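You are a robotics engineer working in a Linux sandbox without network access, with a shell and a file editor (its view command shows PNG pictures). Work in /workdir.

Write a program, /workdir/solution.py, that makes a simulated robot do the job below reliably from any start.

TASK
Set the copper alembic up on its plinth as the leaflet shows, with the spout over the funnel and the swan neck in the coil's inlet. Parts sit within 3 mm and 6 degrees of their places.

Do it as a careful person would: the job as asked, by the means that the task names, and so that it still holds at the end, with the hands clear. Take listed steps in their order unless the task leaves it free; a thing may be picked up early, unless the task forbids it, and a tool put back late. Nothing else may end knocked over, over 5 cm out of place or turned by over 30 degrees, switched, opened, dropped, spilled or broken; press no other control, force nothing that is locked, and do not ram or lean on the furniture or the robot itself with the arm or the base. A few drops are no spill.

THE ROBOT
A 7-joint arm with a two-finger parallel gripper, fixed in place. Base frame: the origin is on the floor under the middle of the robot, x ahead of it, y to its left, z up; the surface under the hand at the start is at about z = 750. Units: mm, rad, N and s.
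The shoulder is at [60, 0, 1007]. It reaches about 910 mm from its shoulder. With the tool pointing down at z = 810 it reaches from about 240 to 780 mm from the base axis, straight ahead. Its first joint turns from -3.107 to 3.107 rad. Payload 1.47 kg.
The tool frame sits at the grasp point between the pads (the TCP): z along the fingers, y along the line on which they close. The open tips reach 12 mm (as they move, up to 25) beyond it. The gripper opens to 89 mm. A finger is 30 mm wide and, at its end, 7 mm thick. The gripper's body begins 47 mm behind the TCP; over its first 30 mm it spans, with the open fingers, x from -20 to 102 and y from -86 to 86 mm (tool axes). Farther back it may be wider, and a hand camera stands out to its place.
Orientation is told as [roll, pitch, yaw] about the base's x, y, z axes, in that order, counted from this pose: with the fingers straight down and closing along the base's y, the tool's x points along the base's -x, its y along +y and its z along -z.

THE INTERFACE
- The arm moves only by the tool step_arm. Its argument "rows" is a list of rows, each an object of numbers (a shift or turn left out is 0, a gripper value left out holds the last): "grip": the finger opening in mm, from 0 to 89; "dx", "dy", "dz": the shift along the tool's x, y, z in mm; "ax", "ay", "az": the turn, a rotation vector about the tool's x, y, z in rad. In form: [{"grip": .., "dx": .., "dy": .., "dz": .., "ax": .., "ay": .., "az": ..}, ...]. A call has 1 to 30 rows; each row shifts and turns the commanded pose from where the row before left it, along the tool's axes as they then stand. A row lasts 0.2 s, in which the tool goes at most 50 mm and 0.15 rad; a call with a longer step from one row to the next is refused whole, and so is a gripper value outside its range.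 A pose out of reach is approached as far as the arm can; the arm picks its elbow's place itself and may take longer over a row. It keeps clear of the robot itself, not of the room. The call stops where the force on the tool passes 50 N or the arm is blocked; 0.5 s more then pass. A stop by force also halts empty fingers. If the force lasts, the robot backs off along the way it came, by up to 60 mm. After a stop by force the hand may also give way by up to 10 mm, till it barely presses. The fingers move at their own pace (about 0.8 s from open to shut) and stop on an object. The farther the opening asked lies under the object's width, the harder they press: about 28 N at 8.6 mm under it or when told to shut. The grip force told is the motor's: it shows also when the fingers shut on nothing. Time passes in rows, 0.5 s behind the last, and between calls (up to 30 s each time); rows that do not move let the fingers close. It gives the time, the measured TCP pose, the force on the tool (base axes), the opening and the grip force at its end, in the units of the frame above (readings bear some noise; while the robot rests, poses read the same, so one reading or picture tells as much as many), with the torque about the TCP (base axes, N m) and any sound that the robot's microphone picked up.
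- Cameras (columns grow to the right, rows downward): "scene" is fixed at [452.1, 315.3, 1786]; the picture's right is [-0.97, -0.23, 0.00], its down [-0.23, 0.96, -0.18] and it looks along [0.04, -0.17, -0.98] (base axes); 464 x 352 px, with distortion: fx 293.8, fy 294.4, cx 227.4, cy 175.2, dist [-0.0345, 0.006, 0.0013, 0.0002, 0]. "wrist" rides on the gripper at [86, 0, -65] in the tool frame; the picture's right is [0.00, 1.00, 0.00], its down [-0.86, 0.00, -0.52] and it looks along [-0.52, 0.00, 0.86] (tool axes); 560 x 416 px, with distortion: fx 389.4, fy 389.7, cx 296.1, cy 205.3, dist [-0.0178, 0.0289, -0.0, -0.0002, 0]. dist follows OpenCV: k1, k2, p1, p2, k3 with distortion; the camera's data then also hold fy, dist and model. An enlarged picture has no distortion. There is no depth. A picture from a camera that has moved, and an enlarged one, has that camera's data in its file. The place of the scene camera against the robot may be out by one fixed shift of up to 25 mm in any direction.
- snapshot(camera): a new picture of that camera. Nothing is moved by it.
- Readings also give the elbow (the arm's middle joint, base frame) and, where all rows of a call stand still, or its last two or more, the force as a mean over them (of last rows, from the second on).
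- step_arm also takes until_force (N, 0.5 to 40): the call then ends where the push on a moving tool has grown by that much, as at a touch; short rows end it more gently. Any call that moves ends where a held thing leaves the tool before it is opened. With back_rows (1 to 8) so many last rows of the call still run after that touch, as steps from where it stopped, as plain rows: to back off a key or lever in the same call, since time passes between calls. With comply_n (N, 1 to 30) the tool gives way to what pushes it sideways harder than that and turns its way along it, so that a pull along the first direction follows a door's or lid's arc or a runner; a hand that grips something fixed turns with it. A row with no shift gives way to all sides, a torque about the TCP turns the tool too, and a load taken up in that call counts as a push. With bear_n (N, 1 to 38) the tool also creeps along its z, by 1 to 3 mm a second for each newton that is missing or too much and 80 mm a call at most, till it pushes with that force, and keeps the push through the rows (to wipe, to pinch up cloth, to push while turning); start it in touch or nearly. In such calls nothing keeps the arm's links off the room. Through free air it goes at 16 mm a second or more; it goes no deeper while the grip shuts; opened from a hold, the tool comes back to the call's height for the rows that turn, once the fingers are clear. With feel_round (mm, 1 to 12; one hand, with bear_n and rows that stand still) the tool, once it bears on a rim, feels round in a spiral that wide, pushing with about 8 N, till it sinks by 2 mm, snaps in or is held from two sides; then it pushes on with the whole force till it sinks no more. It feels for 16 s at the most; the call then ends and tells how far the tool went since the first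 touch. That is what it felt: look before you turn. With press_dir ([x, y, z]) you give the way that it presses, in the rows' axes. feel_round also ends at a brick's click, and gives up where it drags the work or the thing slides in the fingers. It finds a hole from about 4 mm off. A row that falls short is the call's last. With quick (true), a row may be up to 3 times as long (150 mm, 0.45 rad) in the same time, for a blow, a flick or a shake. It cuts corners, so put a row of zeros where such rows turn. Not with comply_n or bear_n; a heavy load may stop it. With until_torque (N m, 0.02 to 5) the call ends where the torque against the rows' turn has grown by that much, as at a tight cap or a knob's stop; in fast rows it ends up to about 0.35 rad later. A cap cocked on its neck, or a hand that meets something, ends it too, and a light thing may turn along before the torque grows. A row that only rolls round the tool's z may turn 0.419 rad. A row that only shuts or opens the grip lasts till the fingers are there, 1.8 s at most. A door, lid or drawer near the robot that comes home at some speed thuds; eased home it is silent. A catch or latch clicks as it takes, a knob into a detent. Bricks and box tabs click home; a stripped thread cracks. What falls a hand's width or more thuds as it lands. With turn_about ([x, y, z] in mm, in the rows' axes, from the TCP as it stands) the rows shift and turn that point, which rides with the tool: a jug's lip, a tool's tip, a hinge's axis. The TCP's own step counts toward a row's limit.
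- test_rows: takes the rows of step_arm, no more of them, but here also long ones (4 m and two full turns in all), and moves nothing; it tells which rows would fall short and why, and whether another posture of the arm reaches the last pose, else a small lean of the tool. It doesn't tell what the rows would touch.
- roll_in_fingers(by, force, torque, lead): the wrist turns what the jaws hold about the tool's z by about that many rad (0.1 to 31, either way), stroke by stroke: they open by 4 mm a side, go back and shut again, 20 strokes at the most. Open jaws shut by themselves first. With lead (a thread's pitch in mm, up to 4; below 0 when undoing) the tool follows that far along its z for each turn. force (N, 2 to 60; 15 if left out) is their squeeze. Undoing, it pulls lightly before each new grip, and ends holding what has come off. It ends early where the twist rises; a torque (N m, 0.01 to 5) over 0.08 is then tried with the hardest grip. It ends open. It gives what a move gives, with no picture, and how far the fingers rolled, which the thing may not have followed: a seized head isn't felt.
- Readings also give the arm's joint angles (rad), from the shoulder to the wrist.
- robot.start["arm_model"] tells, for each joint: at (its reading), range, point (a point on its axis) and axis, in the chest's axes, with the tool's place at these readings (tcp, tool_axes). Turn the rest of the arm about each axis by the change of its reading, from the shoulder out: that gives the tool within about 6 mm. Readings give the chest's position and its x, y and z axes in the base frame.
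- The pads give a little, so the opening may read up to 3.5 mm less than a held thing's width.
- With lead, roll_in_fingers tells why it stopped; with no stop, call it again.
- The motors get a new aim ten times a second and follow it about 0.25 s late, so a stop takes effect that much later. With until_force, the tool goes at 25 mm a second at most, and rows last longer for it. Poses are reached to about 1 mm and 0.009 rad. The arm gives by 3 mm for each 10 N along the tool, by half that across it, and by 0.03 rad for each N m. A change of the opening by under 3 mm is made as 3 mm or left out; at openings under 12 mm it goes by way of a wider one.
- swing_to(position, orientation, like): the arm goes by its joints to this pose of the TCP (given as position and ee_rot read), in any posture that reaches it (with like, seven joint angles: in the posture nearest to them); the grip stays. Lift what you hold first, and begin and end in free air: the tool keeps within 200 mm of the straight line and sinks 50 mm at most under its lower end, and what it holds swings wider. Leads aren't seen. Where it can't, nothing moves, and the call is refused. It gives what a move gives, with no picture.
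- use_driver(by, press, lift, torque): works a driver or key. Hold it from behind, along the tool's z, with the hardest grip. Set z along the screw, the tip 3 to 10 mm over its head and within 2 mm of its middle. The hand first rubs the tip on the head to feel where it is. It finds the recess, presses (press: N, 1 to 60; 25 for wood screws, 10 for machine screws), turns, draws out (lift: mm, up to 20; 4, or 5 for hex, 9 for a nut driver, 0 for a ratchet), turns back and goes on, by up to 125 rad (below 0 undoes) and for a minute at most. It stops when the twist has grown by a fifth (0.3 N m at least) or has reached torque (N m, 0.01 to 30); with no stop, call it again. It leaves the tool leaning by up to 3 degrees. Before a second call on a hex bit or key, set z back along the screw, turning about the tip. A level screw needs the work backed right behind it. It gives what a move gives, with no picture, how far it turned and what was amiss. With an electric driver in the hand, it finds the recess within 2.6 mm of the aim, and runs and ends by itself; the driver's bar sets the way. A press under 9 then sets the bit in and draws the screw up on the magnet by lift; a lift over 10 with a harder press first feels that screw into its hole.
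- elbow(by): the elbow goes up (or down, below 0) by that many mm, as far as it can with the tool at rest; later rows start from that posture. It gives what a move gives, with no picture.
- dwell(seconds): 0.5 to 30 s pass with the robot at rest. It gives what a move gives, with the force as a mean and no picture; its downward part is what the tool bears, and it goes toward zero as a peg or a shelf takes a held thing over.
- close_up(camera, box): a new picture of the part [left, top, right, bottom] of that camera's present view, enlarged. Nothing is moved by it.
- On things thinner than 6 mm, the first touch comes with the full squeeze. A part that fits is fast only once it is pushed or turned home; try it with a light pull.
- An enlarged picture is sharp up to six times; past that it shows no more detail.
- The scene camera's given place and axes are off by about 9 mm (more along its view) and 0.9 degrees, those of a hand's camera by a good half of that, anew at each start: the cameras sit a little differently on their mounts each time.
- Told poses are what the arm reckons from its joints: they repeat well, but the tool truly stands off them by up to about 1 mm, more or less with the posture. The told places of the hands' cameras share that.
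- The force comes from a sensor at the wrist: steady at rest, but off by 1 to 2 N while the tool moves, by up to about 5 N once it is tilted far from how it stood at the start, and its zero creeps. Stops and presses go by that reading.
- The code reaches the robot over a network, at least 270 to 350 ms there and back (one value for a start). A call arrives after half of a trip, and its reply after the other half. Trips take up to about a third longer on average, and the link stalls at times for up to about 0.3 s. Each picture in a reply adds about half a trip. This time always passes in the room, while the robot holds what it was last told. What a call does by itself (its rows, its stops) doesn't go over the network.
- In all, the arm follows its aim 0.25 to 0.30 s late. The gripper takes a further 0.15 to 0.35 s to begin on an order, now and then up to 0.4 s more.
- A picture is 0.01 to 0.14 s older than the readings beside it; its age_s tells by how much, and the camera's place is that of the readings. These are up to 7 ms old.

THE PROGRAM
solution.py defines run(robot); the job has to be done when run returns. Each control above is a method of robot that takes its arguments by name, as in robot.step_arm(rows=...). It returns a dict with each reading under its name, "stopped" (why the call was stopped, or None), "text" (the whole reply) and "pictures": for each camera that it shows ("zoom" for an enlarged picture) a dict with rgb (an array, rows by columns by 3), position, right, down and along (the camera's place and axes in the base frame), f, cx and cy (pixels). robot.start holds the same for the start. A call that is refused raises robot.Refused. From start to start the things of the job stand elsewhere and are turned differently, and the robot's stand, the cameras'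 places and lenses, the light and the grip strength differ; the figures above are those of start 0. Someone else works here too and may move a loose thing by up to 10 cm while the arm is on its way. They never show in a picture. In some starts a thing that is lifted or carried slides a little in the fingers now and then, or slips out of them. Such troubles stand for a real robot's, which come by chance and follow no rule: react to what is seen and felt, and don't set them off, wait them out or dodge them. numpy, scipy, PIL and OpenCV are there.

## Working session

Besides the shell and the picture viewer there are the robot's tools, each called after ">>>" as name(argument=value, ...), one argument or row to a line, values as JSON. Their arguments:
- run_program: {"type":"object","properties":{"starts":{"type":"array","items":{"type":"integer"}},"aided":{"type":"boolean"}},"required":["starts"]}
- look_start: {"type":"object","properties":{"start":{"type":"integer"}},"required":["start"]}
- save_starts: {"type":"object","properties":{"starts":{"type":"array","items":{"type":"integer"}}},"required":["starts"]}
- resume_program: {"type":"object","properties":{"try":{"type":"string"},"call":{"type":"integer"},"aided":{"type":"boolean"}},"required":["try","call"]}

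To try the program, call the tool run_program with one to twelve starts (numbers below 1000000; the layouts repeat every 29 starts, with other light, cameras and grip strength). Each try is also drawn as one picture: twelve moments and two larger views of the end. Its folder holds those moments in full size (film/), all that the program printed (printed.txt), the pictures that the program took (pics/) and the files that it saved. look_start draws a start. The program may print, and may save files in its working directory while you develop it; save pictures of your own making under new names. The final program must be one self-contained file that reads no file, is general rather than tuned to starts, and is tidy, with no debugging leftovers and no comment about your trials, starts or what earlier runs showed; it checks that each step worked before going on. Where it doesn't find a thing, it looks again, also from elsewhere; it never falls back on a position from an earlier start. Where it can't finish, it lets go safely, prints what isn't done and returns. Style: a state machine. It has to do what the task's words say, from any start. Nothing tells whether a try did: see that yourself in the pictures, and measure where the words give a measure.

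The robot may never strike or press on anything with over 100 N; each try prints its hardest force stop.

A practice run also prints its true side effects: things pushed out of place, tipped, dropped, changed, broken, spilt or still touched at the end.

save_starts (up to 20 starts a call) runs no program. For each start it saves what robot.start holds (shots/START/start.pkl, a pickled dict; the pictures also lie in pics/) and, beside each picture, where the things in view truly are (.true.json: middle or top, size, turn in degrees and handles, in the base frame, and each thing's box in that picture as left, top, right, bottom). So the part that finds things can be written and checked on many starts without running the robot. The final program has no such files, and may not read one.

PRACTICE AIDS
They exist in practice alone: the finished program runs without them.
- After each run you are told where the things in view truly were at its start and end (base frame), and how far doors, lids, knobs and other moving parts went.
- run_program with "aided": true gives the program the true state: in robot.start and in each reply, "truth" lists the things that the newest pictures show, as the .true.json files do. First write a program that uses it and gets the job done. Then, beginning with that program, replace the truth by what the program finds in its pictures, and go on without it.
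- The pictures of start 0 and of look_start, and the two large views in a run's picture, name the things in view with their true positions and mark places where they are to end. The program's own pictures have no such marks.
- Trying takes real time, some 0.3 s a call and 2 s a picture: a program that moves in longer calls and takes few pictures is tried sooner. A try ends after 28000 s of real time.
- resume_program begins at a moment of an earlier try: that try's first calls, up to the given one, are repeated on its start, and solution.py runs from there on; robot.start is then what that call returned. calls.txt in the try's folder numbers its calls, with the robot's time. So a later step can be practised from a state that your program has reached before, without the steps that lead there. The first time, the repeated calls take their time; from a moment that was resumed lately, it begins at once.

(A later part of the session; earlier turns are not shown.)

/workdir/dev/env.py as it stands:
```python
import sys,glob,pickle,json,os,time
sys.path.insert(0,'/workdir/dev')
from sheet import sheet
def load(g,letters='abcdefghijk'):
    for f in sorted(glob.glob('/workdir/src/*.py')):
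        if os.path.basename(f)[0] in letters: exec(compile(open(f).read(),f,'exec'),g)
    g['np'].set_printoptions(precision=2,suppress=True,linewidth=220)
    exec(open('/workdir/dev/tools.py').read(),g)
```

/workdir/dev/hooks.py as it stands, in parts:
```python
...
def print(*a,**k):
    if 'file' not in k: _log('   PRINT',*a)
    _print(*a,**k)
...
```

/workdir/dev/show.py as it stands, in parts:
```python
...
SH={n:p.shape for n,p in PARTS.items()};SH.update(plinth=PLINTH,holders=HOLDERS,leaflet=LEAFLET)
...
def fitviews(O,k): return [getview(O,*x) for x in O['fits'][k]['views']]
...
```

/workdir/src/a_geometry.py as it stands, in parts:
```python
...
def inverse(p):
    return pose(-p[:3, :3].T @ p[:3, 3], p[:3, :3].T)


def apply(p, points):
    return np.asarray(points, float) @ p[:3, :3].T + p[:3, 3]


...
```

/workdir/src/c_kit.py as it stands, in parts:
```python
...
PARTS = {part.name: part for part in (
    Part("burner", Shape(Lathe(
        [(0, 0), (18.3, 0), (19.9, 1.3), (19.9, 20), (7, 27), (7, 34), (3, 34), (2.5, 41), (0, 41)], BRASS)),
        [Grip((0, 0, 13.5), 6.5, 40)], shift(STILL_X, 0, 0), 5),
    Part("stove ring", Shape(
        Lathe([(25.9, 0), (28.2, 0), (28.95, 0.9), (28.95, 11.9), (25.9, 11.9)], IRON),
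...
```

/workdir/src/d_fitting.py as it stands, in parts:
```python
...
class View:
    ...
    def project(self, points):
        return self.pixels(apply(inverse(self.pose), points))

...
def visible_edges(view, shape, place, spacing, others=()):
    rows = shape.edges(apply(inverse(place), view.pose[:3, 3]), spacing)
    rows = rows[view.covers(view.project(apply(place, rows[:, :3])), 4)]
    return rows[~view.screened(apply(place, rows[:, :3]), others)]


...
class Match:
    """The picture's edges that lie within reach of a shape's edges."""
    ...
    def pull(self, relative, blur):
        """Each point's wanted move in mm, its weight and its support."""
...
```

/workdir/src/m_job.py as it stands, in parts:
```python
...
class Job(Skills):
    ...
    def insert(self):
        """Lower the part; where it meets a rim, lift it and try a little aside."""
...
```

```bash
cd /workdir; for r in 027_start1017 027_start1029 028_start1022 028_start1019; do echo == $r; awk '/INSPECT helmet/{p=1} /INSPECT pedestal/{p=0} p' runs/$r/log.txt | cut -c1-170 | head -40; done
```

```text
== 027_start1017
  45.3 #31 INSPECT helmet
  82.8 #35    fit1 <genexpr>       helmet      v[15, 16] sup 0.70 n  574 d[-0.29  0.15  0.98] r[ 0.24 -0.29  0.02]
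  82.8 #35    plan cost 8.3 w57 lean 30>30 src[846.92 188.57 758.75] tilt 0 dst[ 618.63 -145.72  759.08] tcp[ 1.26 -2.18 38.36]
  82.8 #35    seen 
  82.8 #35 GRASP helmet
  88.1 #38    fit2 grasp           helmet      v[17] sup 0.62 n  278 d[-0.3  -0.08 -0.78] r[0.04 0.11 0.  ]
  90.1 #39    feel touched=False left[0.11 0.06 0.85] df[ 0.1 -0.2 -0.1] 
  92.5 #40    feel touched=False left[ 0.3  -0.39  0.26] df[-0.6  0.2  0.1] 
  94.5 #41    grip 0 gap 57.1 force 27.7 f[ 0.5  0.  -0.3] dz 0.2 q[ 0.2   1.14  0.02  0.95  0.28  0.57 -0.52]
  96.4 #43    fit3 look_at_load    helmet      v[18] sup 0.74 n  194 d[ 0.57  0.16 -0.53] r[-0.07 -0.08 -0.07]
  96.4 #43 CARRY helmet
 105.4 #44 INSERT helmet
 105.4 #45    fit4 look_at_load    helmet      v[19] sup 0.74 n  193 d[ 0.1  -0.01 -0.08] r[-0.02 -0.03 -0.01]
 108.1 #47    fit5 look_at_load    helmet      v[20] sup 0.68 n  191 d[-0.12 -0.01  0.  ] r[-0.01 -0.08 -0.01]
 113.2 #50    feel touched=True left[-0.08 -0.4   3.22] df[-0.2 -0.2  0.9] 
 113.2 #51    fit6 look_at_load    helmet      v[21] sup 0.62 n  190 d[-0.12  0.04  0.05] r[-0.04 -0.13 -0.03]
 113.2 #51 RELEASE helmet
 115.0 #52    grip 69.0 gap 69.4 force 0.0 f[0.3 0.1 0.1] dz 0.0 q[ 0.54  0.96 -0.86  1.52  0.21  1.12  1.85]
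 117.6 #53 CHECK helmet
 117.6 #54    fit7 check           helmet      v[22] sup 0.49 n  278 d[-0.44  0.07 -0.41] r[0.05 0.08 0.01]
 117.6 #54    placed off[ 284.91 -135.25 -161.21] misfit[315.57 161.3    0.54] 
 117.6 #54 INSPECT burner
 129.3 #60    fit8 <genexpr>       burner      v[23, 24] sup 0.71 n  526 d[-0.35 -0.14 -0.18] r[0.1  0.15 0.06]
 129.3 #60    fit9 check_others    stove ring  v[23, 24] sup 0.62 n 1666 d[-0.07 -0.27  1.03] r[ 0.1  -0.42 -0.26]
 129.3 #60    plan cost 4.7 w40 lean 10>20 src[532.05 246.58 756.73] tilt 21 dst[753.52 139.27 773.16] tcp[ 1.54 -2.68 37.17]
 129.3 #60    seen 
 129.3 #60 GRASP burner
 135.1 #63    fit10 grasp           burner      v[25] sup 0.70 n  253 d[ 0.35  0.09 -0.16] r[ 0.11 -0.03  0.1 ]
 136.9 #64    feel touched=False left[ 0.2  -0.86  0.17] df[-0.2 -0.2  0. ] 
 139.4 #65    feel touched=False left[ 0.6  -1.16 -0.22] df[0.2 0.  0.3] 
 141.3 #66    grip 0 gap 38.4 force 28.0 f[0.2 0.  0.1] dz 0.4 q[ 0.55  0.44 -0.01  2.   -0.26  0.76  0.25]
 143.8 #68    fit11 look_at_load    burner      v[26] sup 0.77 n  195 d[-0.32  1.24  0.04] r[-0.25  0.09  0.6 ]
 143.8 #68 CARRY burner
 151.4 #69 INSERT burner
 151.4 #70    fit12 look_at_load    burner      v[27] sup 0.62 n  198 d[ 0.15  0.   -0.11] r[ 0.03  0.19 -0.01]
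 151.4 #70    fit13 <genexpr>       burner      v[27] sup 0.62 n  199 d[ 0.47  0.   -0.63] r[ 0.1  -0.47 -0.04]
 151.4 #70    fit14 <genexpr>       burner      v[27] sup 0.62 n  200 d[ 0.16  0.01 -0.59] r[ 0.08 -1.74 -0.03]
 151.4 #70    fit15 <genexpr>       burner      v[27] sup 0.63 n  201 d[-0.32 -0.03  0.22] r[ 0.13 -0.35 -0.06]
 151.4 #70    fit16 <genexpr>       burner      v[27] sup 0.62 n  200 d[ 0.08 -0.03 -0.08] r[ 0.11 -0.19 -0.05]
 151.4 #70    fit17 group 1 v[27] sup 0.78 n  930 d[-0.15  0.38 -0.44] r-0.02 sd[0.07 0.15 0.15]
== 027_start1029
 332.6 #161 INSPECT helmet
 342.0 #166    fit65 <genexpr>       helmet      v[55, 56] sup 0.62 n  906 d[-0.    0.09  0.44] r[-0.23 -0.97 -0.57]
 342.0 #166    found [55, 56] [('helmet', 0.7, array([793.01, 313.18, 775.57]), '')]
 342.0 #166    fit66 <genexpr>       helmet      v[55, 56] sup 0.62 n  906 d[ 0.07  0.09 -0.17] r[0.29 0.96 0.7 ]
 342.0 #166    plan cost 9.5 w57 lean 27>27 src[772.65 313.14 788.76] tilt 123 dst[590.8  302.59 799.4 ] tcp[ 0.    6.21 11.24]
 342.0 #166    seen 
 342.0 #166 GRASP helmet
 354.0 #169    fit67 grasp           helmet      v[57] sup 0.69 n  534 d[-1.36  0.28  0.56] r[-0.   -0.77 -0.02]
 356.1 #170    feel touched=False left[0.93 0.2  0.15] df[ 0.  -0.2  0. ] 
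 358.6 #171    feel touched=False left[0.51 0.13 0.06] df[-0.2  0.   0.1] 
 360.7 #172    grip 0 gap 57.6 force 27.9 f[1.1 1.8 0.9] dz -0.3 q[ 0.41  1.09  0.04  1.06 -0.38  0.57 -2.4 ]
 362.6 #174    fit68 look_at_load    helmet      v[58] sup 0.56 n  555 d[-0.48  0.36  0.39] r[ 0.05 -2.8   0.03]
 362.6 #174    fit69 <genexpr>       helmet      v[58] sup 0.58 n  549 d[ 0.22  0.08 -0.42] r[ 0.22 -2.04  0.14]
 362.6 #174    fit70 <genexpr>       helmet      v[58] sup 0.59 n  549 d[-0.16  0.09 -0.15] r[ 0.17 -2.2   0.11]
 362.6 #174    fit71 <genexpr>       helmet      v[58] sup 0.59 n  551 d[-0.06  0.09 -0.34] r[ 0.19 -1.6   0.12]
 362.6 #174    fit72 <genexpr>       helmet      v[58] sup 0.59 n  549 d[ 0.06  0.06 -0.27] r[ 0.18 -2.09  0.11]
 362.6 #174 CARRY helmet
 372.6 #176 INSERT helmet
 372.6 #177    fit73 look_at_load    helmet      v[59] sup 0.58 n  533 d[-0.12 -0.04  0.22] r[-0.17 -0.48 -0.11]
 375.3 #179    fit74 look_at_load    helmet      v[60] sup 0.56 n  532 d[ 0.03 -0.01  0.01] r[-0.04 -0.07 -0.03]
 379.5 #181    feel touched=True left[ 0.19 -0.31  2.42] df[ 0.   0.1 -0.1] 
 379.5 #182    fit75 look_at_load    helmet      v[61] sup 0.51 n  534 d[ 0.06 -0.08  0.11] r[-0.22 -0.43 -0.14]
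 379.5 #182 RELEASE helmet
 381.6 #183    grip 69.0 gap 69.1 force 0.1 f[ 0.  -0.6 -0.9] dz 1.0 q[ 0.64  0.84 -0.34  1.34  0.65  1.28  0.93]
 384.1 #184 CHECK helmet
 384.1 #185    fit76 check           helmet      v[62] sup 0.58 n  534 d[ 1.37  0.63 -0.55] r[-0.05  0.15  3.66]
 384.1 #185    placed off[-163.03   -7.55 -120.75] misfit[182.46 166.66 121.99] 
 384.1 #185 INSPECT helmet
 394.1 #190    fit77 <genexpr>       helmet      v[63, 64] sup 0.52 n  873 d[ 0.02  0.11 -0.47] r[-1.76 -0.62  2.23]
 394.1 #190    found [63, 64] [('helmet', 0.67, array([578.13, 317.56, 785.05]), '')]
 394.1 #190    fit78 <genexpr>       helmet      v[63, 64] sup 0.52 n  876 d[-0.01 -0.06 -0.34] r[-0.57 -0.48  0.31]
 394.1 #190    plan cost 4.6 w57 lean 34>90 src[593.59 304.37 798.28] tilt 124 dst[602.19 140.11 918.85] tcp[ 0.   18.73 28.  ]
 394.1 #190    seen 
 394.1 #190 GRASP helmet
 401.6 #194    fit79 grasp           helmet      v[65] sup 0.55 n  446 d[-0.2  -0.03 -0.38] r[0.15 0.18 0.  ]
 403.6 #195    feel touched=False left[ 0.   -0.01 -1.07] df[ 0.2  0.6 -0.4] 
 406.0 #196    feel touched=False left[ 0.55 -0.33 -0.53] df[-0.2 -0.1  0.3] 
 408.1 #197    grip 0 gap 57.9 force 27.3 f[0.1 1.1 1. ] dz 0.3 q[ 0.78  0.65 -0.05  1.71 -0.74  0.88  1.97]
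 410.0 #199    fit80 look_at_load    helmet      v[66] sup 0.44 n  447 d[-0.13 -0.08 -0.34] r[ 0.02  0.29 -0.04]
 410.0 #199    fit81 <genexpr>       helmet      v[66] sup 0.44 n  445 d[-0.38 -0.03 -0.28] r[ 0.01 -0.66  0.09]
== 028_start1022
 331.8 #170 INSPECT helmet
 346.7 #177    fit70 <genexpr>       helmet      v[57, 58] sup 0.66 n  565 d[-0.27 -0.13  0.48] r[ 0.33  0.15 -0.13]
 346.7 #177    plan cost 4.9 w57 lean 35>50 src[835.07 220.73 756.79] tilt 16 dst[703.88 140.83 921.04] tcp[-2.06 -7.69 36.51]
 346.7 #177    seen 
 346.7 #177 GRASP helmet
 354.8 #181    fit71 grasp           helmet      v[59] sup 0.66 n  287 d[-0.22 -0.15 -0.65] r[-0.07 -0.51  0.05]
 357.1 #182    feel touched=False left[ 0.52 -0.47  0.44] df[-0.7 -0.1  0.8] 
 359.6 #183    feel touched=False left[0.34 0.41 0.5 ] df[0.  0.2 0.1] 
 362.0 #184    grip 0 gap 56.4 force 27.3 f[0.6 0.2 0. ] dz -0.1 q[ 0.36  1.21 -0.01  0.83 -0.59  0.7   0.97]
 364.0 #186    fit72 look_at_load    helmet      v[60] sup 0.74 n  184 d[-0.25  0.23 -0.45] r[-0.15 -1.1  -0.21]
 364.0 #186 CARRY helmet
 369.4 #187 INSERT helmet
 369.4 #188    fit73 look_at_load    helmet      v[61] sup 0.71 n  182 d[-0.15 -0.05 -0.01] r[ 0.02 -0.22  0.03]
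 369.4 #188    fit74 group 6 v[61] sup 0.74 n 1075 d[-0.28  0.5  -0.12] r0.02 sd[0.22 0.19 0.34]
 369.4 #188    fit75 apparent_target column      v[61] sup 0.00 n    0 d[0. 0. 0.] r[0. 0. 0.]
 372.9 #190    fit76 look_at_load    helmet      v[62] sup 0.68 n  182 d[ 0.01  0.02 -0.02] r[-0.01 -0.02 -0.01]
 372.9 #190    fit77 group 6 v[61, 62] sup 0.75 n 2171 d[-0.72 -0.03 -0.11] r0.20 sd[0.16 0.14 0.24]
 372.9 #190    fit78 apparent_target column      v[61, 62] sup 0.00 n    0 d[0. 0. 0.] r[0. 0. 0.]
 379.1 #193    feel touched=False left[-0.49 -0.04  0.76] df[-0.6  0.2  1.7] 
 381.3 #194    feel touched=True left[0.03 0.62 5.01] df[ 0.2  0.5 -0.3] 
 383.3 #195    feel touched=False left[-0.07  0.32  3.91] df[-0.5  0.5  4.3] 
 383.3 #196    fit79 look_at_load    helmet      v[63] sup 0.34 n  184 d[0.37 0.14 0.36] r[ 0.    0.31 -0.01]
 383.3 #196 RELEASE helmet
 386.1 #197    grip 69.0 gap 69.1 force 0.1 f[ 0.2  0.6 -0.2] dz 0.0 q[ 0.69  0.48 -0.3   1.67 -0.95  0.9   1.81]
 388.6 #198 CHECK helmet
 388.6 #199    fit80 group 6 v[64] sup 0.52 n 2129 d[-0.31  0.02 -0.11] r0.11 sd[0.09 0.09 0.19]
 388.6 #199    fit81 check           helmet      v[64] sup 0.62 n  294 d[ 1.15 -1.53 -0.26] r[ 0.03  0.13 -0.  ]
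 388.6 #199    placed off[ 1.62  2.02 -0.26] misfit[2.5  0.26 0.24] 
== 028_start1019
 349.2 #174 INSPECT helmet
 358.1 #178    fit76 <genexpr>       helmet      v[59, 60] sup 0.57 n  557 d[ 0.1  -0.56  0.38] r[ 1.4  -1.13 -0.54]
 358.1 #178    plan cost 4.7 w57 lean 36>50 src[839.11 179.8  755.37] tilt 14 dst[702.98  89.94 921.21] tcp[-2.06 -7.69 36.51]
 358.1 #178    seen 
 358.1 #178 GRASP helmet
 365.0 #182    fit77 grasp           helmet      v[61] sup 0.60 n  291 d[ 0.09 -0.09 -0.4 ] r[-0.17 -0.12  0.1 ]
 367.8 #183    feel touched=False left[-0.33 -0.15 -1.79] df[-0.2  0.2 -0.1] 
 370.3 #184    feel touched=False left[-0.55  0.07 -1.84] df[ 0.1 -0.1  0.1] 
 372.6 #185    grip 0 gap 55.2 force 27.5 f[-0.4  0.2  0. ] dz 0.2 q[ 0.28  1.13  0.02  1.   -0.7   0.59  1.02]
 374.6 #187    fit78 look_at_load    helmet      v[62] sup 0.68 n  208 d[-0.49  0.07  0.18] r[-0.12 -0.   -0.15]
 374.6 #187 CARRY helmet
 384.2 #188 INSERT helmet
 384.2 #189    fit79 look_at_load    helmet      v[63] sup 0.68 n  206 d[ 0.01 -0.11 -0.09] r[ 0.05 -0.11  0.07]
 384.2 #189    fit80 group 6 v[63] sup 0.60 n   61 d[ 0.16 -0.48 -0.05] r0.00 sd[0.26 0.27 0.6 ]
 384.2 #189    fit81 apparent_target column      v[63] sup 0.44 n    6 d[-0.07 -0.06 -0.  ] r[-0.  0.  0.]
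 387.7 #191    fit82 look_at_load    helmet      v[64] sup 0.70 n  206 d[ 0.03 -0.   -0.11] r[ 0.01 -0.04  0.01]
 387.7 #191    fit83 group 6 v[63, 64] sup 0.54 n  126 d[ 0.   -0.22 -0.02] r-0.00 sd[0.2  0.2  0.58]
 387.7 #191    fit84 apparent_target column      v[63, 64] sup 0.75 n    4 d[-0.03 -0.03 -0.  ] r[-0.  0.  0.]
 392.5 #193    feel touched=False left[0.27 0.08 0.45] df[ 0.  -0.1  0. ] 
 394.8 #194    feel touched=False left[ 0.34 -0.14  0.4 ] df[-0.1  0.   2.6] 
 394.8 #195    fit85 look_at_load    helmet      v[65] sup 0.70 n  206 d[ 0.06  0.02 -0.06] r[ 0.   -0.12  0.01]
 394.8 #195 RELEASE helmet
 396.9 #196    grip 69.0 gap 68.5 force 0.1 f[-0.4 -0.1  0.2] dz -0.9 q[-0.69  0.93  0.92  1.27  0.2   1.23 -1.66]
 399.5 #197 CHECK helmet
 399.5 #198    fit86 group 6 v[66] sup 0.17 n 1034 d[ 0.38 -1.3  -0.08] r-0.06 sd[0.12 0.12 0.44]
 399.5 #198    fit87 check           helmet      v[66] sup 0.51 n  291 d[-0.26  0.45 -0.5 ] r[ 0.01 -0.08  0.  ]
 399.5 #198    placed off[-0.46 -0.22 -0.5 ] misfit[0.54 0.5  0.14] 
 399.5 #198 INSPECT helmet
 410.6 #204    fit88 group 6 v[67, 68] sup 0.32 n 3836 d[-0.01  1.9  -0.39] r-0.08 sd[0.07 0.07 0.18]
 410.6 #204    fit89 <genexpr>       helmet      v[67, 68] sup 0.59 n  574 d[-0.07 -0.88 -0.12] r[-0.32 -0.53  0.01]
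 410.6 #204    fit90 check_others    pedestal    v[67, 68] sup 0.74 n  776 d[-0.02  0.09 -0.04] r[-0.   -0.07  0.  ]
 410.6 #204    fit91 check_others    phial       v[67] sup 0.51 n  390 d[ 0.22 -0.35 -0.3 ] r[0.03 0.77 0.  ]
 410.6 #204    fit92 check_others    funnel      v[67, 68] sup 0.71 n  447 d[0.11 0.27 0.19] r[ 0.28 -0.45  0.02]
 410.6 #204    fit93 check_others    coil        v[67] sup 0.39 n 1166 d[ 0.09  0.44 -0.38] r[-1.55  0.18  1.68]
 410.6 #204    fit94 check_others    swan neck   v[67] sup 0.65 n  102 d[ 1.13 -0.15  0.05] r[-0.18 -1.2  -0.66]
 410.6 #204    fit95 check_others    thermometer v[67] sup 0.69 n  205 d[ 0.26 -0.33  0.15] r[-1.48  0.23 -1.25]
 410.6 #204    seen 
```

```bash
cd /workdir; awk '/GRASP burner/{p=1} /INSPECT stove/{p=0} p' runs/029_start1045/log.txt | cut -c1-150 | head -70; grep -l "perched\|genexpr" runs/*/log.txt | wc -l
```

```text
  87.0 #35 GRASP burner
  94.7 #38    fit3 grasp           burner      v[17] sup 0.77 n  260 d[ 0.07 -0.13 -0.07] r[-0.03 -0.01  0.  ]
  96.8 #39    feel touched=False left[-0.29 -0.36  0.01] df[0.  0.3 0.3] 
  99.4 #40    feel touched=False left[-0.22 -0.43 -1.29] df[-0.1  0.  -0.3] 
 101.2 #41    grip 0 gap 38.4 force 26.6 f[-0.1  0.8  0.4] dz 0.9 q[ 0.21  0.65  0.01  1.64 -0.01  0.85 -0.04]
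 103.0 #42    STOP time_s: 103.0
position: [650.4, 126.6, 829.7]
ee_rot: [0.005, -0.002, -2.88]
ft_force: [0.1, 0.5, 0.3]
torque: [-0.08, 0.02, -0.01]
finger_gap: 0.0
gripper_force: 21.2
joint angles: [0.208, 0.595, 0.005, 1.62, -0.01, 0.929, -0.042]
elbow: [263.0, 42.9, 1219.8]
joints allow a turn about the tool's z of: [3.665, -3.491]
chest position: [0.0, -0.0, 1007.1]
chest axes: [[1.0, 0.0, 0.0], [0.0, 1.0, 0.0
 103.0 #42    !! Setback('the arm stopped: stopped in row 5: the held thing left the tool; the commanded pose is now the measured one') 
 103.0 #42    PRINT grasp: the arm stopped: stopped in row 5: the held thing left the tool; the commanded pose is now the measured one
 103.0 #42 RECOVER burner
 103.0 #42    PRINT The burner is not where it was.
 105.8 #43    feel touched=False left[ 0.67 -0.22  0.6 ] df[-0.1 -0.6  0.1] 
 108.2 #44    feel touched=False left[-0.13  0.18  0.1 ] df[ 0.3  0.5 -0.6] 
 108.2 #44 SEARCH burner
 112.7 #46    grip 89.0 gap 88.4 force 0.0 f[0.  0.6 0. ] dz -0.3 q[ 0.18 -0.17  0.06  2.48 -0.05  0.43 -0.68]
 116.1 #49    fit4 <genexpr>       burner      v[18, 19] sup 0.50 n  471 d[ 0.07  0.09 -0.27] r[-0.97  0.44  0.09]
 116.1 #49    fit5 <genexpr>       burner      v[18, 19] sup 0.52 n  508 d[ 1.51 -0.05 -4.32] r[-3.24  1.59 -2.82]
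 116.1 #49    fit6 <genexpr>       burner      v[18, 19] sup 0.52 n  508 d[ 1.51 -0.05 -4.32] r[-3.24  1.59 -2.82]
 116.1 #49    fit7 <genexpr>       burner      v[18, 19] sup 0.49 n  506 d[-0.83  0.59 -3.49] r[ 0.92 -4.26  1.38]
 116.1 #49    fit8 <genexpr>       burner      v[18, 19] sup 0.49 n  506 d[-0.83  0.59 -3.49] r[ 0.92 -4.26  1.38]
 116.1 #49    fit9 <genexpr>       burner      v[18, 19] sup 0.52 n  508 d[ 2.77  2.13 -4.73] r[5.42 0.68 6.09]
 116.1 #49    fit10 <genexpr>       burner      v[18, 19] sup 0.52 n  508 d[ 2.77  2.13 -4.73] r[5.42 0.68 6.09]
 116.1 #49    fit11 <genexpr>       burner      v[18, 19] sup 0.51 n  498 d[ 0.14  0.01 -3.95] r[-0.67  0.76  0.03]
 116.1 #49    fit12 <genexpr>       burner      v[18, 19] sup 0.50 n  471 d[ 0.07  0.09 -0.27] r[-0.97  0.44  0.09]
 116.1 #49    fit13 <genexpr>       burner      v[18, 19] sup 0.50 n  496 d[-2.49 -2.36 -4.22] r[-5.22  0.3   6.76]
 116.1 #49    fit14 <genexpr>       burner      v[18, 19] sup 0.50 n  496 d[-2.49 -2.36 -4.22] r[-5.22  0.3   6.76]
 116.1 #49 REVIEW burner
 122.4 #53 INSPECT burner
 129.2 #57    fit15 group 1 v[22, 23] sup 0.75 n 3274 d[-0.04 -0.26 -0.05] r-0.02
 129.2 #57    fit16 <genexpr>       burner      v[22, 23] sup 0.39 n  459 d[ 0.05  0.22 -2.45] r[0.98 0.51 0.25]
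 129.2 #57    PRINT The burner is not where it was.
 129.2 #57    seen 
 129.2 #57 SEARCH burner
 136.4 #61    fit17 <genexpr>       burner      v[24, 25] sup 0.51 n  476 d[-0.26  0.32  0.06] r[ 0.09 -0.2  -0.02]
 136.4 #61    fit18 <genexpr>       burner      v[24, 25] sup 0.52 n  509 d[ 4.03  0.4  -4.03] r[-3.36  0.29 -3.6 ]
 136.4 #61    fit19 <genexpr>       burner      v[24, 25] sup 0.52 n  509 d[ 4.03  0.4  -4.03] r[-3.36  0.29 -3.6 ]
 136.4 #61    fit20 <genexpr>       burner      v[24, 25] sup 0.49 n  500 d[-1.17 -0.31 -3.47] r[-0.67  0.62  0.46]
 136.4 #61    fit21 <genexpr>       burner      v[24, 25] sup 0.49 n  500 d[-1.17 -0.31 -3.47] r[-0.67  0.62  0.46]
 136.4 #61    fit22 <genexpr>       burner      v[24, 25] sup 0.52 n  499 d[ 0.07  0.48 -3.95] r[-0.95  1.26  0.15]
 136.4 #61    fit23 <genexpr>       burner      v[24, 25] sup 0.47 n  507 d[ 3.78  0.34 -3.07] r[-1.83 -0.92 -1.6 ]
 136.4 #61    fit24 <genexpr>       burner      v[24, 25] sup 0.47 n  507 d[ 3.78  0.34 -3.07] r[-1.83 -0.92 -1.6 ]
 136.4 #61    fit25 <genexpr>       burner      v[24, 25] sup 0.51 n  509 d[-0.9   0.55 -3.42] r[-3.57  1.51  4.99]
 136.4 #61    fit26 <genexpr>       burner      v[24, 25] sup 0.51 n  509 d[-0.9   0.55 -3.42] r[-3.57  1.51  4.99]
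 136.4 #61    fit27 <genexpr>       burner      v[24, 25] sup 0.40 n  533 d[-0.77  1.28 -5.93] r[-1.78  1.07  4.01]
77
```

```bash
cd /workdir; python dev/show.py 029_start1045 3 1.0 v18 f5:0 f5:1 v22 f16:0 f17:0; python - <<'E'
import pickle,glob,collections
for r in sorted(glob.glob('/workdir/runs/0[12]*')):
    try: F=pickle.load(open(r+'/out.pkl','rb'))['fits']
    except Exception: continue
    g=collections.defaultdict(list)
    for k,f in enumerate(F):
        if f.get('blurs')==(3,1.8,1) and f['name']!='leaflet': g[f['name'],tuple(v[0] for v in f['views'])].append((round(f['support'],2),k))
    for key,v in g.items(): print(r[14:],key,max(v))
E
```

```text
020_start203 ('stove ring', (34, 35)) (np.float64(0.36), 33)
020_start203 ('boiler', (54, 55)) (np.float64(0.81), 77)
020_start203 ('helmet', (101, 102)) (np.float64(0.23), 151)
020_start211 ('sieve', (85, 86)) (np.float64(0.5), 98)
020_start212 ('burner', (19, 20)) (np.float64(0.39), 16)
021_start209 ('swan neck', (4, 5)) (np.float64(0.25), 5)
022_start230 ('stove ring', (146,)) (np.float64(0.62), 248)
023_start210 ('swan neck', (119, 120)) (np.float64(0.22), 191)
023_start213 ('swan neck', (121, 122)) (np.float64(0.7), 204)
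023_start213 ('swan neck', (145, 146)) (np.float64(0.68), 268)
023_start230 ('pedestal', (71, 72)) (np.float64(0.3), 106)
023_start230 ('swan neck', (153, 154)) (np.float64(0.77), 258)
023_start230 ('swan neck', (167, 168)) (np.float64(0.59), 302)
024_start206 ('burner', (27, 28)) (np.float64(0.52), 11)
024_start231 ('thermometer', (105, 106)) (np.float64(0.33), 168)
027_start1024 ('swan neck', (128, 129)) (np.float64(0.34), 214)
027_start1027 ('boiler', (42, 43)) (np.float64(0.28), 48)
027_start1033 ('coil', (102, 103)) (np.float64(0.25), 167)
028_start1018 ('pedestal', (67, 68)) (np.float64(0.31), 93)
028_start1018 ('pedestal', (78, 79)) (np.float64(0.31), 114)
028_start1022 ('swan neck', (136, 137)) (np.float64(0.76), 262)
028_start1027 ('pedestal', (69, 70)) (np.float64(0.32), 98)
029_start1043 ('swan neck', (115, 116)) (np.float64(0.23), 186)
029_start1045 ('burner', (18, 19)) (np.float64(0.52), 10)
029_start1045 ('burner', (24, 25)) (np.float64(0.52), 22)
```

View /workdir/view/a.png

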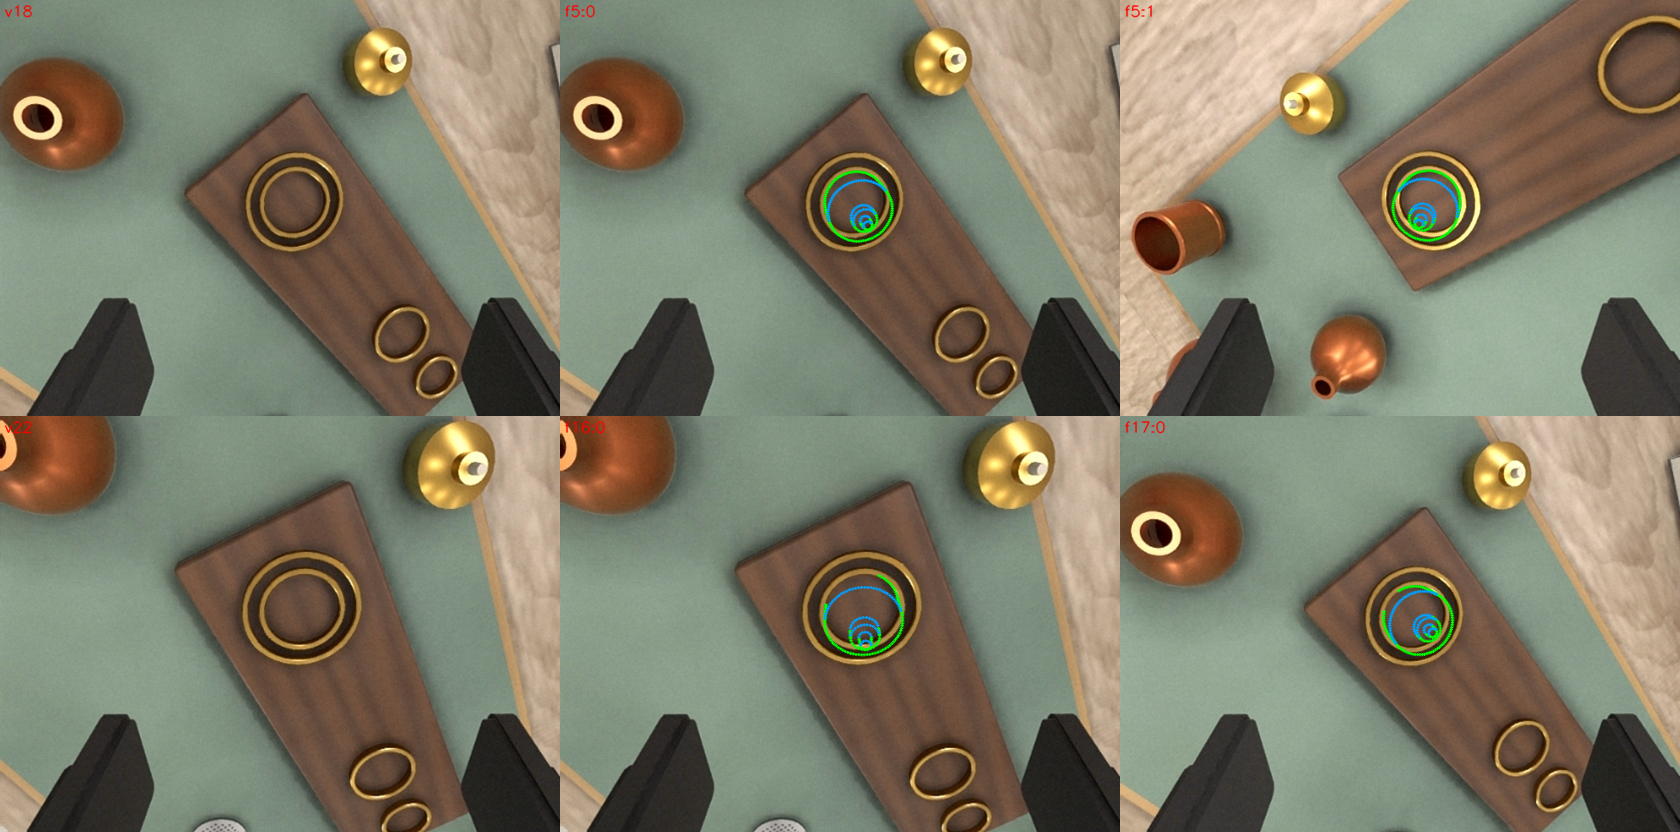

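```bash
cd /workdir; cat dev/ed.py; cat > dev/t_own.py <<'E'
import sys; sys.path.insert(0,'/workdir/dev')
exec(open('/workdir/dev/show.py').read().split("if __name__")[0])
import collections
def own_support(views, shape, place, others):
    votes = count = 0
    for view in views:
        known = [view.project(apply(at, visible_edges(view, other, at, 1.0, others)[:, :3])) for other, at in others]
        rows, relative = visible_edges(view, shape, place, 1.5, others), inverse(view.pose) @ place
        rows = rows[cKDTree(np.vstack(known)).query(view.project(apply(place, rows[:, :3])))[0] > 3]
        if len(rows) > 5:
            match = Match(view, rows, relative, 3)
            votes, count = votes + match.weights @ match.pull(relative, 1.0)[2], count + match.weights.sum()
    return votes / max(count, 1),count*1.5
for r in sorted(glob.glob('/workdir/runs/02*')):
    try: O=pickle.load(open(r+'/out.pkl','rb'));F=O['fits']
    except Exception: continue
    g=collections.defaultdict(list)
    for k,f in enumerate(F):
        if f.get('blurs')==(3,1.8,1) and f['name']!='leaflet': g[f['name'],tuple(v[0] for v in f['views'])].append((round(f['support'],2),k))
    for key,v in g.items():
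        out=[]
        for s,k in sorted(set(v),reverse=True)[:6]:
            f=F[k];t=time.time()
            o=own_support(fitviews(O,k),SH[f['name']],f['place'],[(SH[s],p) for s,p in f['others'] if s in SH and s not in('leaflet',)])
            out.append(f"{s:.2f}>{o[0]:.2f}({o[1]:.0f})")
        print(r[14:],key,*out,f"{time.time()-t:.1f}s")
E
python dev/t_own.py
```

```text
def sub(f,a,b,n=1):
    f=f if '/' in f else __import__('glob').glob(f'/workdir/src/{f}_*.py')[0]
    s=open(f).read(); assert s.count(a)>=1,(f,a); open(f,'w').write(s.replace(a,b) if n==0 else s.replace(a,b,n))
def between(f,a,b,new):
    """replace from the start of a up to (not including) b"""
    f=f if '/' in f else __import__('glob').glob(f'/workdir/src/{f}_*.py')[0]
    s=open(f).read(); i=s.index(a); j=s.index(b,i+1) if b else len(s); open(f,'w').write(s[:i]+new+s[j:])
020_start203 ('stove ring', (34, 35)) 0.36>0.07(752) 0.34>0.09(706) 0.34>0.07(717) 0.34>0.03(722) 0.34>0.04(738) 0.33>0.08(862) 0.2s
020_start203 ('boiler', (54, 55)) 0.81>0.80(937) 0.81>0.80(938) 0.81>0.80(935) 0.81>0.80(940) 0.80>0.80(937) 0.72>0.74(944) 0.3s
020_start203 ('helmet', (101, 102)) 0.23>0.06(345) 0.20>0.04(402) 0.20>0.03(405) 0.19>0.06(388) 0.19>0.03(409) 0.18>0.04(381) 0.3s
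020_start211 ('sieve', (85, 86)) 0.50>0.08(121) 0.49>0.11(127) 0.49>0.05(116) 0.48>0.02(159) 0.48>0.03(154) 0.47>0.07(160) 0.3s
020_start212 ('burner', (19, 20)) 0.39>0.30(143) 0.37>0.25(187) 0.36>0.13(142) 0.35>0.22(135) 0.34>0.19(184) 0.34>0.18(189) 0.2s
021_start209 ('swan neck', (4, 5)) 0.25>0.07(340) 0.24>0.12(378) 0.22>0.12(447) 0.22>0.12(447) 0.22>0.12(349) 0.21>0.19(636) 0.4s
022_start230 ('stove ring', (146,)) 0.62>0.63(102) 0.58>0.54(108) 0.58>0.54(108) 0.57>0.56(96) 0.57>0.56(96) 0.51>0.35(127) 0.2s
023_start210 ('swan neck', (119, 120)) 0.22>0.22(805) 0.22>0.22(805) 0.22>0.11(391) 0.22>0.13(520) 0.21>0.10(438) 0.21>0.12(455) 0.4s
023_start213 ('swan neck', (121, 122)) 0.70>0.79(510) 0.61>0.73(485) 0.61>0.73(485) 0.61>0.76(472) 0.56>0.60(522) 0.56>0.60(522) 0.4s
023_start213 ('swan neck', (145, 146)) 0.68>0.79(478) 0.66>0.78(494) 0.57>0.63(508) 0.57>0.60(489) 0.57>0.60(489) 0.47>0.51(489) 0.4s
023_start230 ('pedestal', (71, 72)) 0.30>0.06(507) 0.30>0.06(507) 0.27>0.11(487) 0.27>0.11(487) 0.26>0.08(533) 0.26>0.08(533) 0.3s
023_start230 ('swan neck', (153, 154)) 0.77>0.82(469) 0.77>0.82(469) 0.76>0.83(470) 0.75>0.82(468) 0.75>0.82(468) 0.65>0.77(459) 0.4s
023_start230 ('swan neck', (167, 168)) 0.59>0.66(454) 0.52>0.55(506) 0.52>0.55(506) 0.52>0.62(459) 0.52>0.62(459) 0.47>0.49(496) 0.4s
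024_start206 ('burner', (27, 28)) 0.52>0.04(143) 0.52>0.04(140) 0.52>0.04(140) 0.51>0.04(143) 0.51>0.04(143) 0.49>0.04(132) 0.2s
024_start231 ('thermometer', (105, 106)) 0.33>0.29(420) 0.33>0.30(433) 0.32>0.31(429) 0.27>0.15(248) 0.27>0.14(274) 0.27>0.14(248) 0.4s
027_start1024 ('swan neck', (128, 129)) 0.34>0.34(687) 0.34>0.34(687) 0.30>0.28(567) 0.25>0.21(637) 0.25>0.21(637) 0.25>0.25(633) 0.4s
027_start1027 ('boiler', (42, 43)) 0.28>0.09(636) 0.28>0.09(636) 0.28>0.08(642) 0.28>0.08(642) 0.28>0.08(620) 0.27>0.07(614) 0.3s
027_start1033 ('coil', (102, 103)) 0.25>0.07(1145) 0.24>0.07(1226) 0.24>0.06(1059) 0.23>0.07(1122) 0.23>0.08(1227) 0.22>0.07(1085) 0.4s
028_start1018 ('pedestal', (67, 68)) 0.31>0.15(501) 0.31>0.15(501) 0.28>0.06(522) 0.28>0.06(522) 0.26>0.06(533) 0.26>0.06(533) 0.3s
028_start1018 ('pedestal', (78, 79)) 0.31>0.13(505) 0.31>0.13(505) 0.27>0.06(537) 0.27>0.06(537) 0.26>0.05(497) 0.26>0.05(497) 0.3s
028_start1022 ('swan neck', (136, 137)) 0.76>0.80(526) 0.75>0.80(527) 0.73>0.80(530) 0.73>0.80(530) 0.71>0.81(527) 0.71>0.81(527) 0.4s
028_start1027 ('pedestal', (69, 70)) 0.32>0.05(506) 0.32>0.05(506) 0.31>0.10(498) 0.31>0.10(498) 0.28>0.07(501) 0.28>0.06(559) 0.3s
029_start1043 ('swan neck', (115, 116)) 0.23>0.13(507) 0.23>0.19(589) 0.23>0.10(386) 0.20>0.10(457) 0.20>0.10(457) 0.20>0.18(646) 0.5s
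029_start1045 ('burner', (18, 19)) 0.52>0.04(139) 0.52>0.04(139) 0.52>0.05(138) 0.52>0.05(138) 0.51>0.04(143) 0.50>0.04(135) 0.2s
029_start1045 ('burner', (24, 25)) 0.52>0.04(140) 0.52>0.05(131) 0.52>0.05(131) 0.51>0.04(128) 0.51>0.04(128) 0.51>0.04(145) 0.2s
```

```bash
cd /workdir; cat > dev/t_own2.py <<'E'
exec(open('/workdir/dev/t_own.py').read().split("for r in sorted")[0])
import re
rows=collections.defaultdict(list)
for r in sorted(glob.glob('/workdir/runs/02[89]*'))[::2]:
    O=pickle.load(open(r+'/out.pkl','rb'));F=O['fits'];pl=O['scene'][1]
    for k,f in enumerate(F):
        if isinstance(f['name'],str) and f['name'] in PARTS and ('check' in f['chain'][:2] or 'locate' in f['chain']) and np.linalg.norm((f['place']-pl@PARTS[f['name']].seat)[:3,3])<4:
            o=own_support(fitviews(O,k),SH[f['name']],f['place'],[(SH[s],p) for s,p in f['others'] if s in SH and s not in('leaflet',)])
            rows[f['name']].append((f['support'],*o))
for n,v in rows.items():
    v=np.array(v);print(f"{n:12s}",len(v),'min',v.min(0),'med',np.median(v,0), np.sort(v[:,1])[:5])
E
python dev/t_own2.py
```

```text
burner       12 min [ 0.39  0.06 41.63] med [ 0.69  0.81 72.22] [0.06 0.71 0.71 0.74 0.79]
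stove ring   18 min [  0.51   0.6  459.32] med [  0.61   0.75 611.88] [0.6  0.6  0.63 0.63 0.66]
boiler       12 min [  0.61   0.74 447.35] med [  0.68   0.8  468.15] [0.74 0.74 0.75 0.78 0.78]
column       12 min [  0.63   0.79 253.76] med [  0.74   0.87 302.18] [0.79 0.82 0.83 0.85 0.86]
sieve        20 min [ 0.46  0.6  74.26] med [ 0.55  0.71 94.32] [0.6  0.61 0.65 0.65 0.65]
helmet       13 min [  0.51   0.67 138.53] med [  0.66   0.77 228.01] [0.67 0.72 0.73 0.76 0.77]
pedestal     12 min [  0.65   0.77 264.24] med [  0.74   0.83 320.96] [0.77 0.78 0.79 0.79 0.82]
phial        12 min [  0.62   0.67 147.69] med [  0.69   0.77 200.84] [0.67 0.71 0.74 0.75 0.75]
funnel       12 min [  0.75   0.93 105.71] med [  0.87   0.96 129.67] [0.93 0.94 0.95 0.95 0.95]
bucket       36 min [  0.65   0.75 345.74] med [  0.7    0.8  723.37] [0.75 0.75 0.76 0.76 0.76]
coil         39 min [  0.37   0.59 218.56] med [  0.5    0.66 969.66] [0.59 0.59 0.6  0.61 0.61]
swan neck    23 min [  0.43   0.7  138.65] med [  0.63   0.81 303.  ] [0.7  0.72 0.72 0.72 0.74]
thermometer  24 min [  0.44   0.44 124.45] med [  0.62   0.69 139.44] [0.44 0.56 0.57 0.62 0.63]
```

```bash
cd /workdir; awk '/SEARCH swan/{p=1} p' runs/029_start1043/log.txt | grep -v "genexpr\|look_at_load" | cut -c1-190 | head -90
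```

```text
 672.7 #352 SEARCH swan neck
 678.4 #354    grip 89.0 gap 88.8 force 0.0 f[ 0.3 -0.1  0.4] dz -0.1 q[ 0.1  -0.3   0.    2.3  -0.09  0.45 -0.67]
 694.5 #367    found [117, 118, 119, 120] [('swan neck', 0.43, array([802.19, -12.03, 764.99]), '')]
 694.5 #367 REVIEW swan neck
 702.7 #371    fit187 review          coil        v[121, 122] sup 0.47 n  897 d[-0.19  0.76  0.08] r[ 1.02 -0.21 -0.11]
 702.7 #371    fit188 review          bucket      v[121, 122] sup 0.63 n 1143 d[-0.33 -0.53 -0.63] r[-0.56  0.08  0.21]
 702.7 #371    fit189 review          funnel      v[121, 122] sup 0.68 n  321 d[-0.51 -0.15 -0.2 ] r[ 0.01 -0.06  0.  ]
 702.7 #371    fit190 review          phial       v[121, 122] sup 0.62 n  374 d[-0.38  0.02 -0.05] r[-0.13 -0.04  0.  ]
 702.7 #371    fit191 review          pedestal    v[121, 122] sup 0.64 n  451 d[-0.79 -0.45 -0.25] r[-0.15 -0.    0.  ]
 702.7 #371    fit192 review          helmet      v[121, 122] sup 0.64 n  374 d[-0.6   0.46 -1.31] r[-0.17 -0.01  0.  ]
 702.7 #371    fit193 review          sieve       v[121, 122] sup 0.00 n    0 d[0. 0. 0.] r[0. 0. 0.]
 702.7 #371    fit194 review          column      v[121, 122] sup 0.43 n  518 d[ 0.25  0.37 -0.36] r[ 0.4  -0.06 -0.01]
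 702.7 #371    fit195 review          boiler      v[121, 122] sup 0.57 n  714 d[-0.28  0.14 -0.57] r[0.15 0.17 0.  ]
 702.7 #371    fit196 review          stove ring  v[121, 122] sup 0.42 n  561 d[-1.33 -0.32 -0.26] r[-0.12 -0.21 -0.67]
 702.7 #371    fit197 review          burner      v[121, 122] sup 0.42 n   71 d[-0.15 -0.21 -0.03] r[-0.02 -0.04  0.  ]
 702.7 #371 INSPECT swan neck
 709.8 #375    found [123, 124] [('swan neck', 0.46, array([811.37, -14.13, 758.73]), '')]
 709.8 #375    fit200 check_others    thermometer v[123, 124] sup 0.70 n  358 d[ 0.08 -0.    0.18] r[-0.9   0.48 -1.21]
 709.8 #375    plan cost 19.7 w7.6 lean 20>20 src[729.43  14.47 757.36] tilt 88 dst[424.01 199.36 766.72] tcp[ 77.75 -23.55  66.73]
 709.8 #375    seen 
 709.8 #375 GRASP swan neck
 718.6 #378    fit201 grasp           swan neck   v[125] sup 0.61 n  332 d[ 0.43 -1.31 -0.01] r[ 0.63 -0.14  0.14]
 720.6 #379    feel touched=False left[-0.23  0.57 -0.49] df[ 0.2  0.6 -0.1] 
 723.1 #380    feel touched=False left[ 0.03 -0.18  1.8 ] df[-1.9 -0.4  3.1] 
 725.3 #381    grip 0 gap 0.0 force 20.7 f[ 0.1 -0.3  1.5] dz -0.1 q[-0.11  1.13 -0.01  0.9   0.36  0.9   1.12]
 725.3 #381    !! Setback('the swan neck is not in the fingers') 
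 725.3 #381    PRINT grasp: the swan neck is not in the fingers
 725.3 #381 RECOVER swan neck
 728.0 #382    feel touched=False left[0.17 0.53 1.37] df[ 0.3  0.1 -1.6] 
 732.1 #383    feel touched=False left[-0.23  1.63  2.28] df[-0.1 -0.2  0.1] 
 732.1 #383 INSPECT swan neck
 738.1 #385    grip 89.0 gap 88.8 force 0.1 f[ 0.6 -0.1  0.2] dz -0.1 q[-0.04  0.87  0.02  1.1  -0.01  0.97 -0.59]
 740.9 #388    found [126, 127] [('swan neck', 0.46, array([810.76, -13.81, 758.3 ]), '')]
 740.9 #388    fit204 check_others    thermometer v[126] sup 0.73 n  195 d[-0.11 -0.21  0.17] r[-0.64  0.65 -1.04]
 740.9 #388    plan cost 16.8 w7.6 lean 17>17 src[729.86  13.41 759.81] tilt 91 dst[ 549.35 -175.58  769.51] tcp[ 28.55 -23.55  67.17]
 740.9 #388    seen 
 740.9 #388 GRASP swan neck
 754.5 #392    fit205 grasp           swan neck   v[128] sup 0.73 n  288 d[ 0.41  0.22 -0.  ] r[-0.03 -0.02  0.  ]
 756.5 #393    feel touched=False left[0.14 0.22 0.74] df[-0.3 -0.3  0.7] 
 759.0 #394    feel touched=False left[ 0.26 -0.22  1.58] df[-1.5 -0.1  2.3] 
 760.7 #395    grip 0 gap 7.9 force 27.7 f[ 0.7 -0.4  0.2] dz -1.8 q[ 0.02  0.99 -0.03  1.17  0.11  0.69  0.88]
 762.6 #397 CARRY swan neck
 769.5 #398 INSERT swan neck
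 776.9 #403    feel touched=True left[ 0.09 -0.19  2.18] df[-0.1  0.2  0. ] 
 776.9 #404 RELEASE swan neck
 778.9 #405    grip 19.6 gap 19.7 force 0.0 f[0.6 0.  0. ] dz 0.0 q[ 0.17  0.53 -0.59  2.04 -0.    0.54  2.2 ]
 781.4 #406 CHECK swan neck
 781.4 #407    fit222 check           swan neck   v[133] sup 0.75 n  290 d[-0.32 -0.35 -0.07] r[-0.03  0.08 -0.03]
 781.4 #407    placed off[ 265.66 -104.46 -156.24] misfit[303.39 202.17 107.2 ] 
 781.4 #407 INSPECT swan neck
 793.7 #412    plan cost 10.5 w7.6 lean 38>81 src[ 548.28 -175.71  766.61] tilt 89 dst[653.52  89.71 924.69] tcp[ 63.98 -22.82  76.43]
 793.7 #412    seen 
 793.7 #412 GRASP swan neck
 803.7 #415    fit224 grasp           swan neck   v[136] sup 0.68 n  326 d[ 0.68 -0.29 -0.13] r[ 0.16 -0.01  0.19]
 805.8 #416    feel touched=False left[-0.63 -0.16  0.04] df[-0.1  0.4  0.3] 
 808.2 #417    feel touched=False left[-0.97 -0.56 -0.34] df[ 0.2 -0.2 -0.3] 
 809.9 #418    grip 0 gap 7.9 force 27.7 f[ 0.8  0.  -0.1] dz 0.0 q[-0.34  0.91 -0.07  1.25 -0.29  1.57  2.67]
 811.8 #420 CARRY swan neck
 830.7 #422 INSERT swan neck
 830.7 #423    fit235 group 12 v[138] sup 0.59 n  159 d[-0.54 -0.01 -0.45] r-0.02
 830.7 #423    fit236 apparent_target helmet      v[138] sup 0.00 n    0 d[0. 0. 0.] r[0. 0. 0.]
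 830.7 #423    fit237 apparent_target coil        v[138] sup 0.67 n  106 d[0.32 0.01 0.06] r[-0.    0.03  0.  ]
 833.7 #425    fit243 group 12 v[138, 139] sup 0.61 n  517 d[ 0.12 -0.11 -0.3 ] r0.00
 833.7 #425    fit244 apparent_target helmet      v[138, 139] sup 0.02 n    8 d[-0.02  0.06  0.  ] r[ 0.  0. -0.]
 833.7 #425    fit245 apparent_target coil        v[138, 139] sup 0.57 n  360 d[0.25 0.   0.06] r[0.01 0.04 0.  ]
 840.9 #429    feel touched=False left[ 0.71 -0.36  0.55] df[ 0.  -0.1 -0.1] 
 844.1 #430    feel touched=True left[0.22 0.07 1.7 ] df[0.  0.5 1.4] 
 844.1 #431 RELEASE swan neck
 846.1 #432    grip 19.6 gap 19.7 force 0.1 f[0.8 0.1 0.7] dz 0.0 q[-0.05  0.14  0.42  2.25 -1.87  1.13 -2.13]
 848.6 #433 CHECK swan neck
 848.6 #434    fit247 group 12 v[141] sup 0.49 n  642 d[-1.61  0.28  0.29] r0.06
 848.6 #434    fit248 check           swan neck   v[141] sup 0.53 n  309 d[-0.74  0.82 -1.47] r[ 0.17  0.06 -2.6 ]
 848.6 #434    placed off[-0.75  1.98 -1.27] misfit[1.24 0.56 2.28] 
 848.6 #434 INSPECT swan neck
 860.4 #440    fit249 group 12 v[142, 143] sup 0.40 n 5672 d[ 1.96 -0.26  0.19] r-0.11
 860.4 #440    fit251 check_others    thermometer v[142] sup 0.67 n  186 d[ 0.14  0.51 -0.06] r[-0.04  0.03  0.09]
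 860.4 #440    seen 
 860.4 #440 INSPECT thermometer
 867.1 #444    fit253 faced           thermometer v[144, 145] sup 0.60 n  355 d[ 0.2  -0.09  0.11] r[-0.24  0.06  1.25]
 867.1 #444    fit254 faced           thermometer v[144, 145] sup 0.51 n  520 d[ 0.17 -0.09  0.25] r[1.41 2.54 0.87]
 867.1 #444    ticks v144 0.2 cos -0.88
 867.1 #444    ticks v144 0.2 cos 0.90
 867.1 #444    plan cost 16.3 w28 lean 0>0 src[ 731.9  -140.28  765.68] tilt 90 dst[ 480.6  -207.18  765.64] tcp[ 0.   22.07 25.  ]
 867.1 #444    seen 
 867.1 #444 GRASP thermometer
 874.4 #447    fit255 grasp           thermometer v[146] sup 0.65 n  170 d[-0.38 -0.01 -0.07] r[ 0.1  -0.01 -0.01]
 876.4 #448    feel touched=False left[0.37 0.47 0.22] df[ 0.   0.  -0.4] 
 878.6 #449    feel touched=True left[ 0.33  0.44 15.42] df[0.6 0.2 1.9] 
 878.6 #449    !! Setback('the hand met something at the thermometer') 
 878.6 #449    PRINT grasp: the hand met something at the thermometer
```

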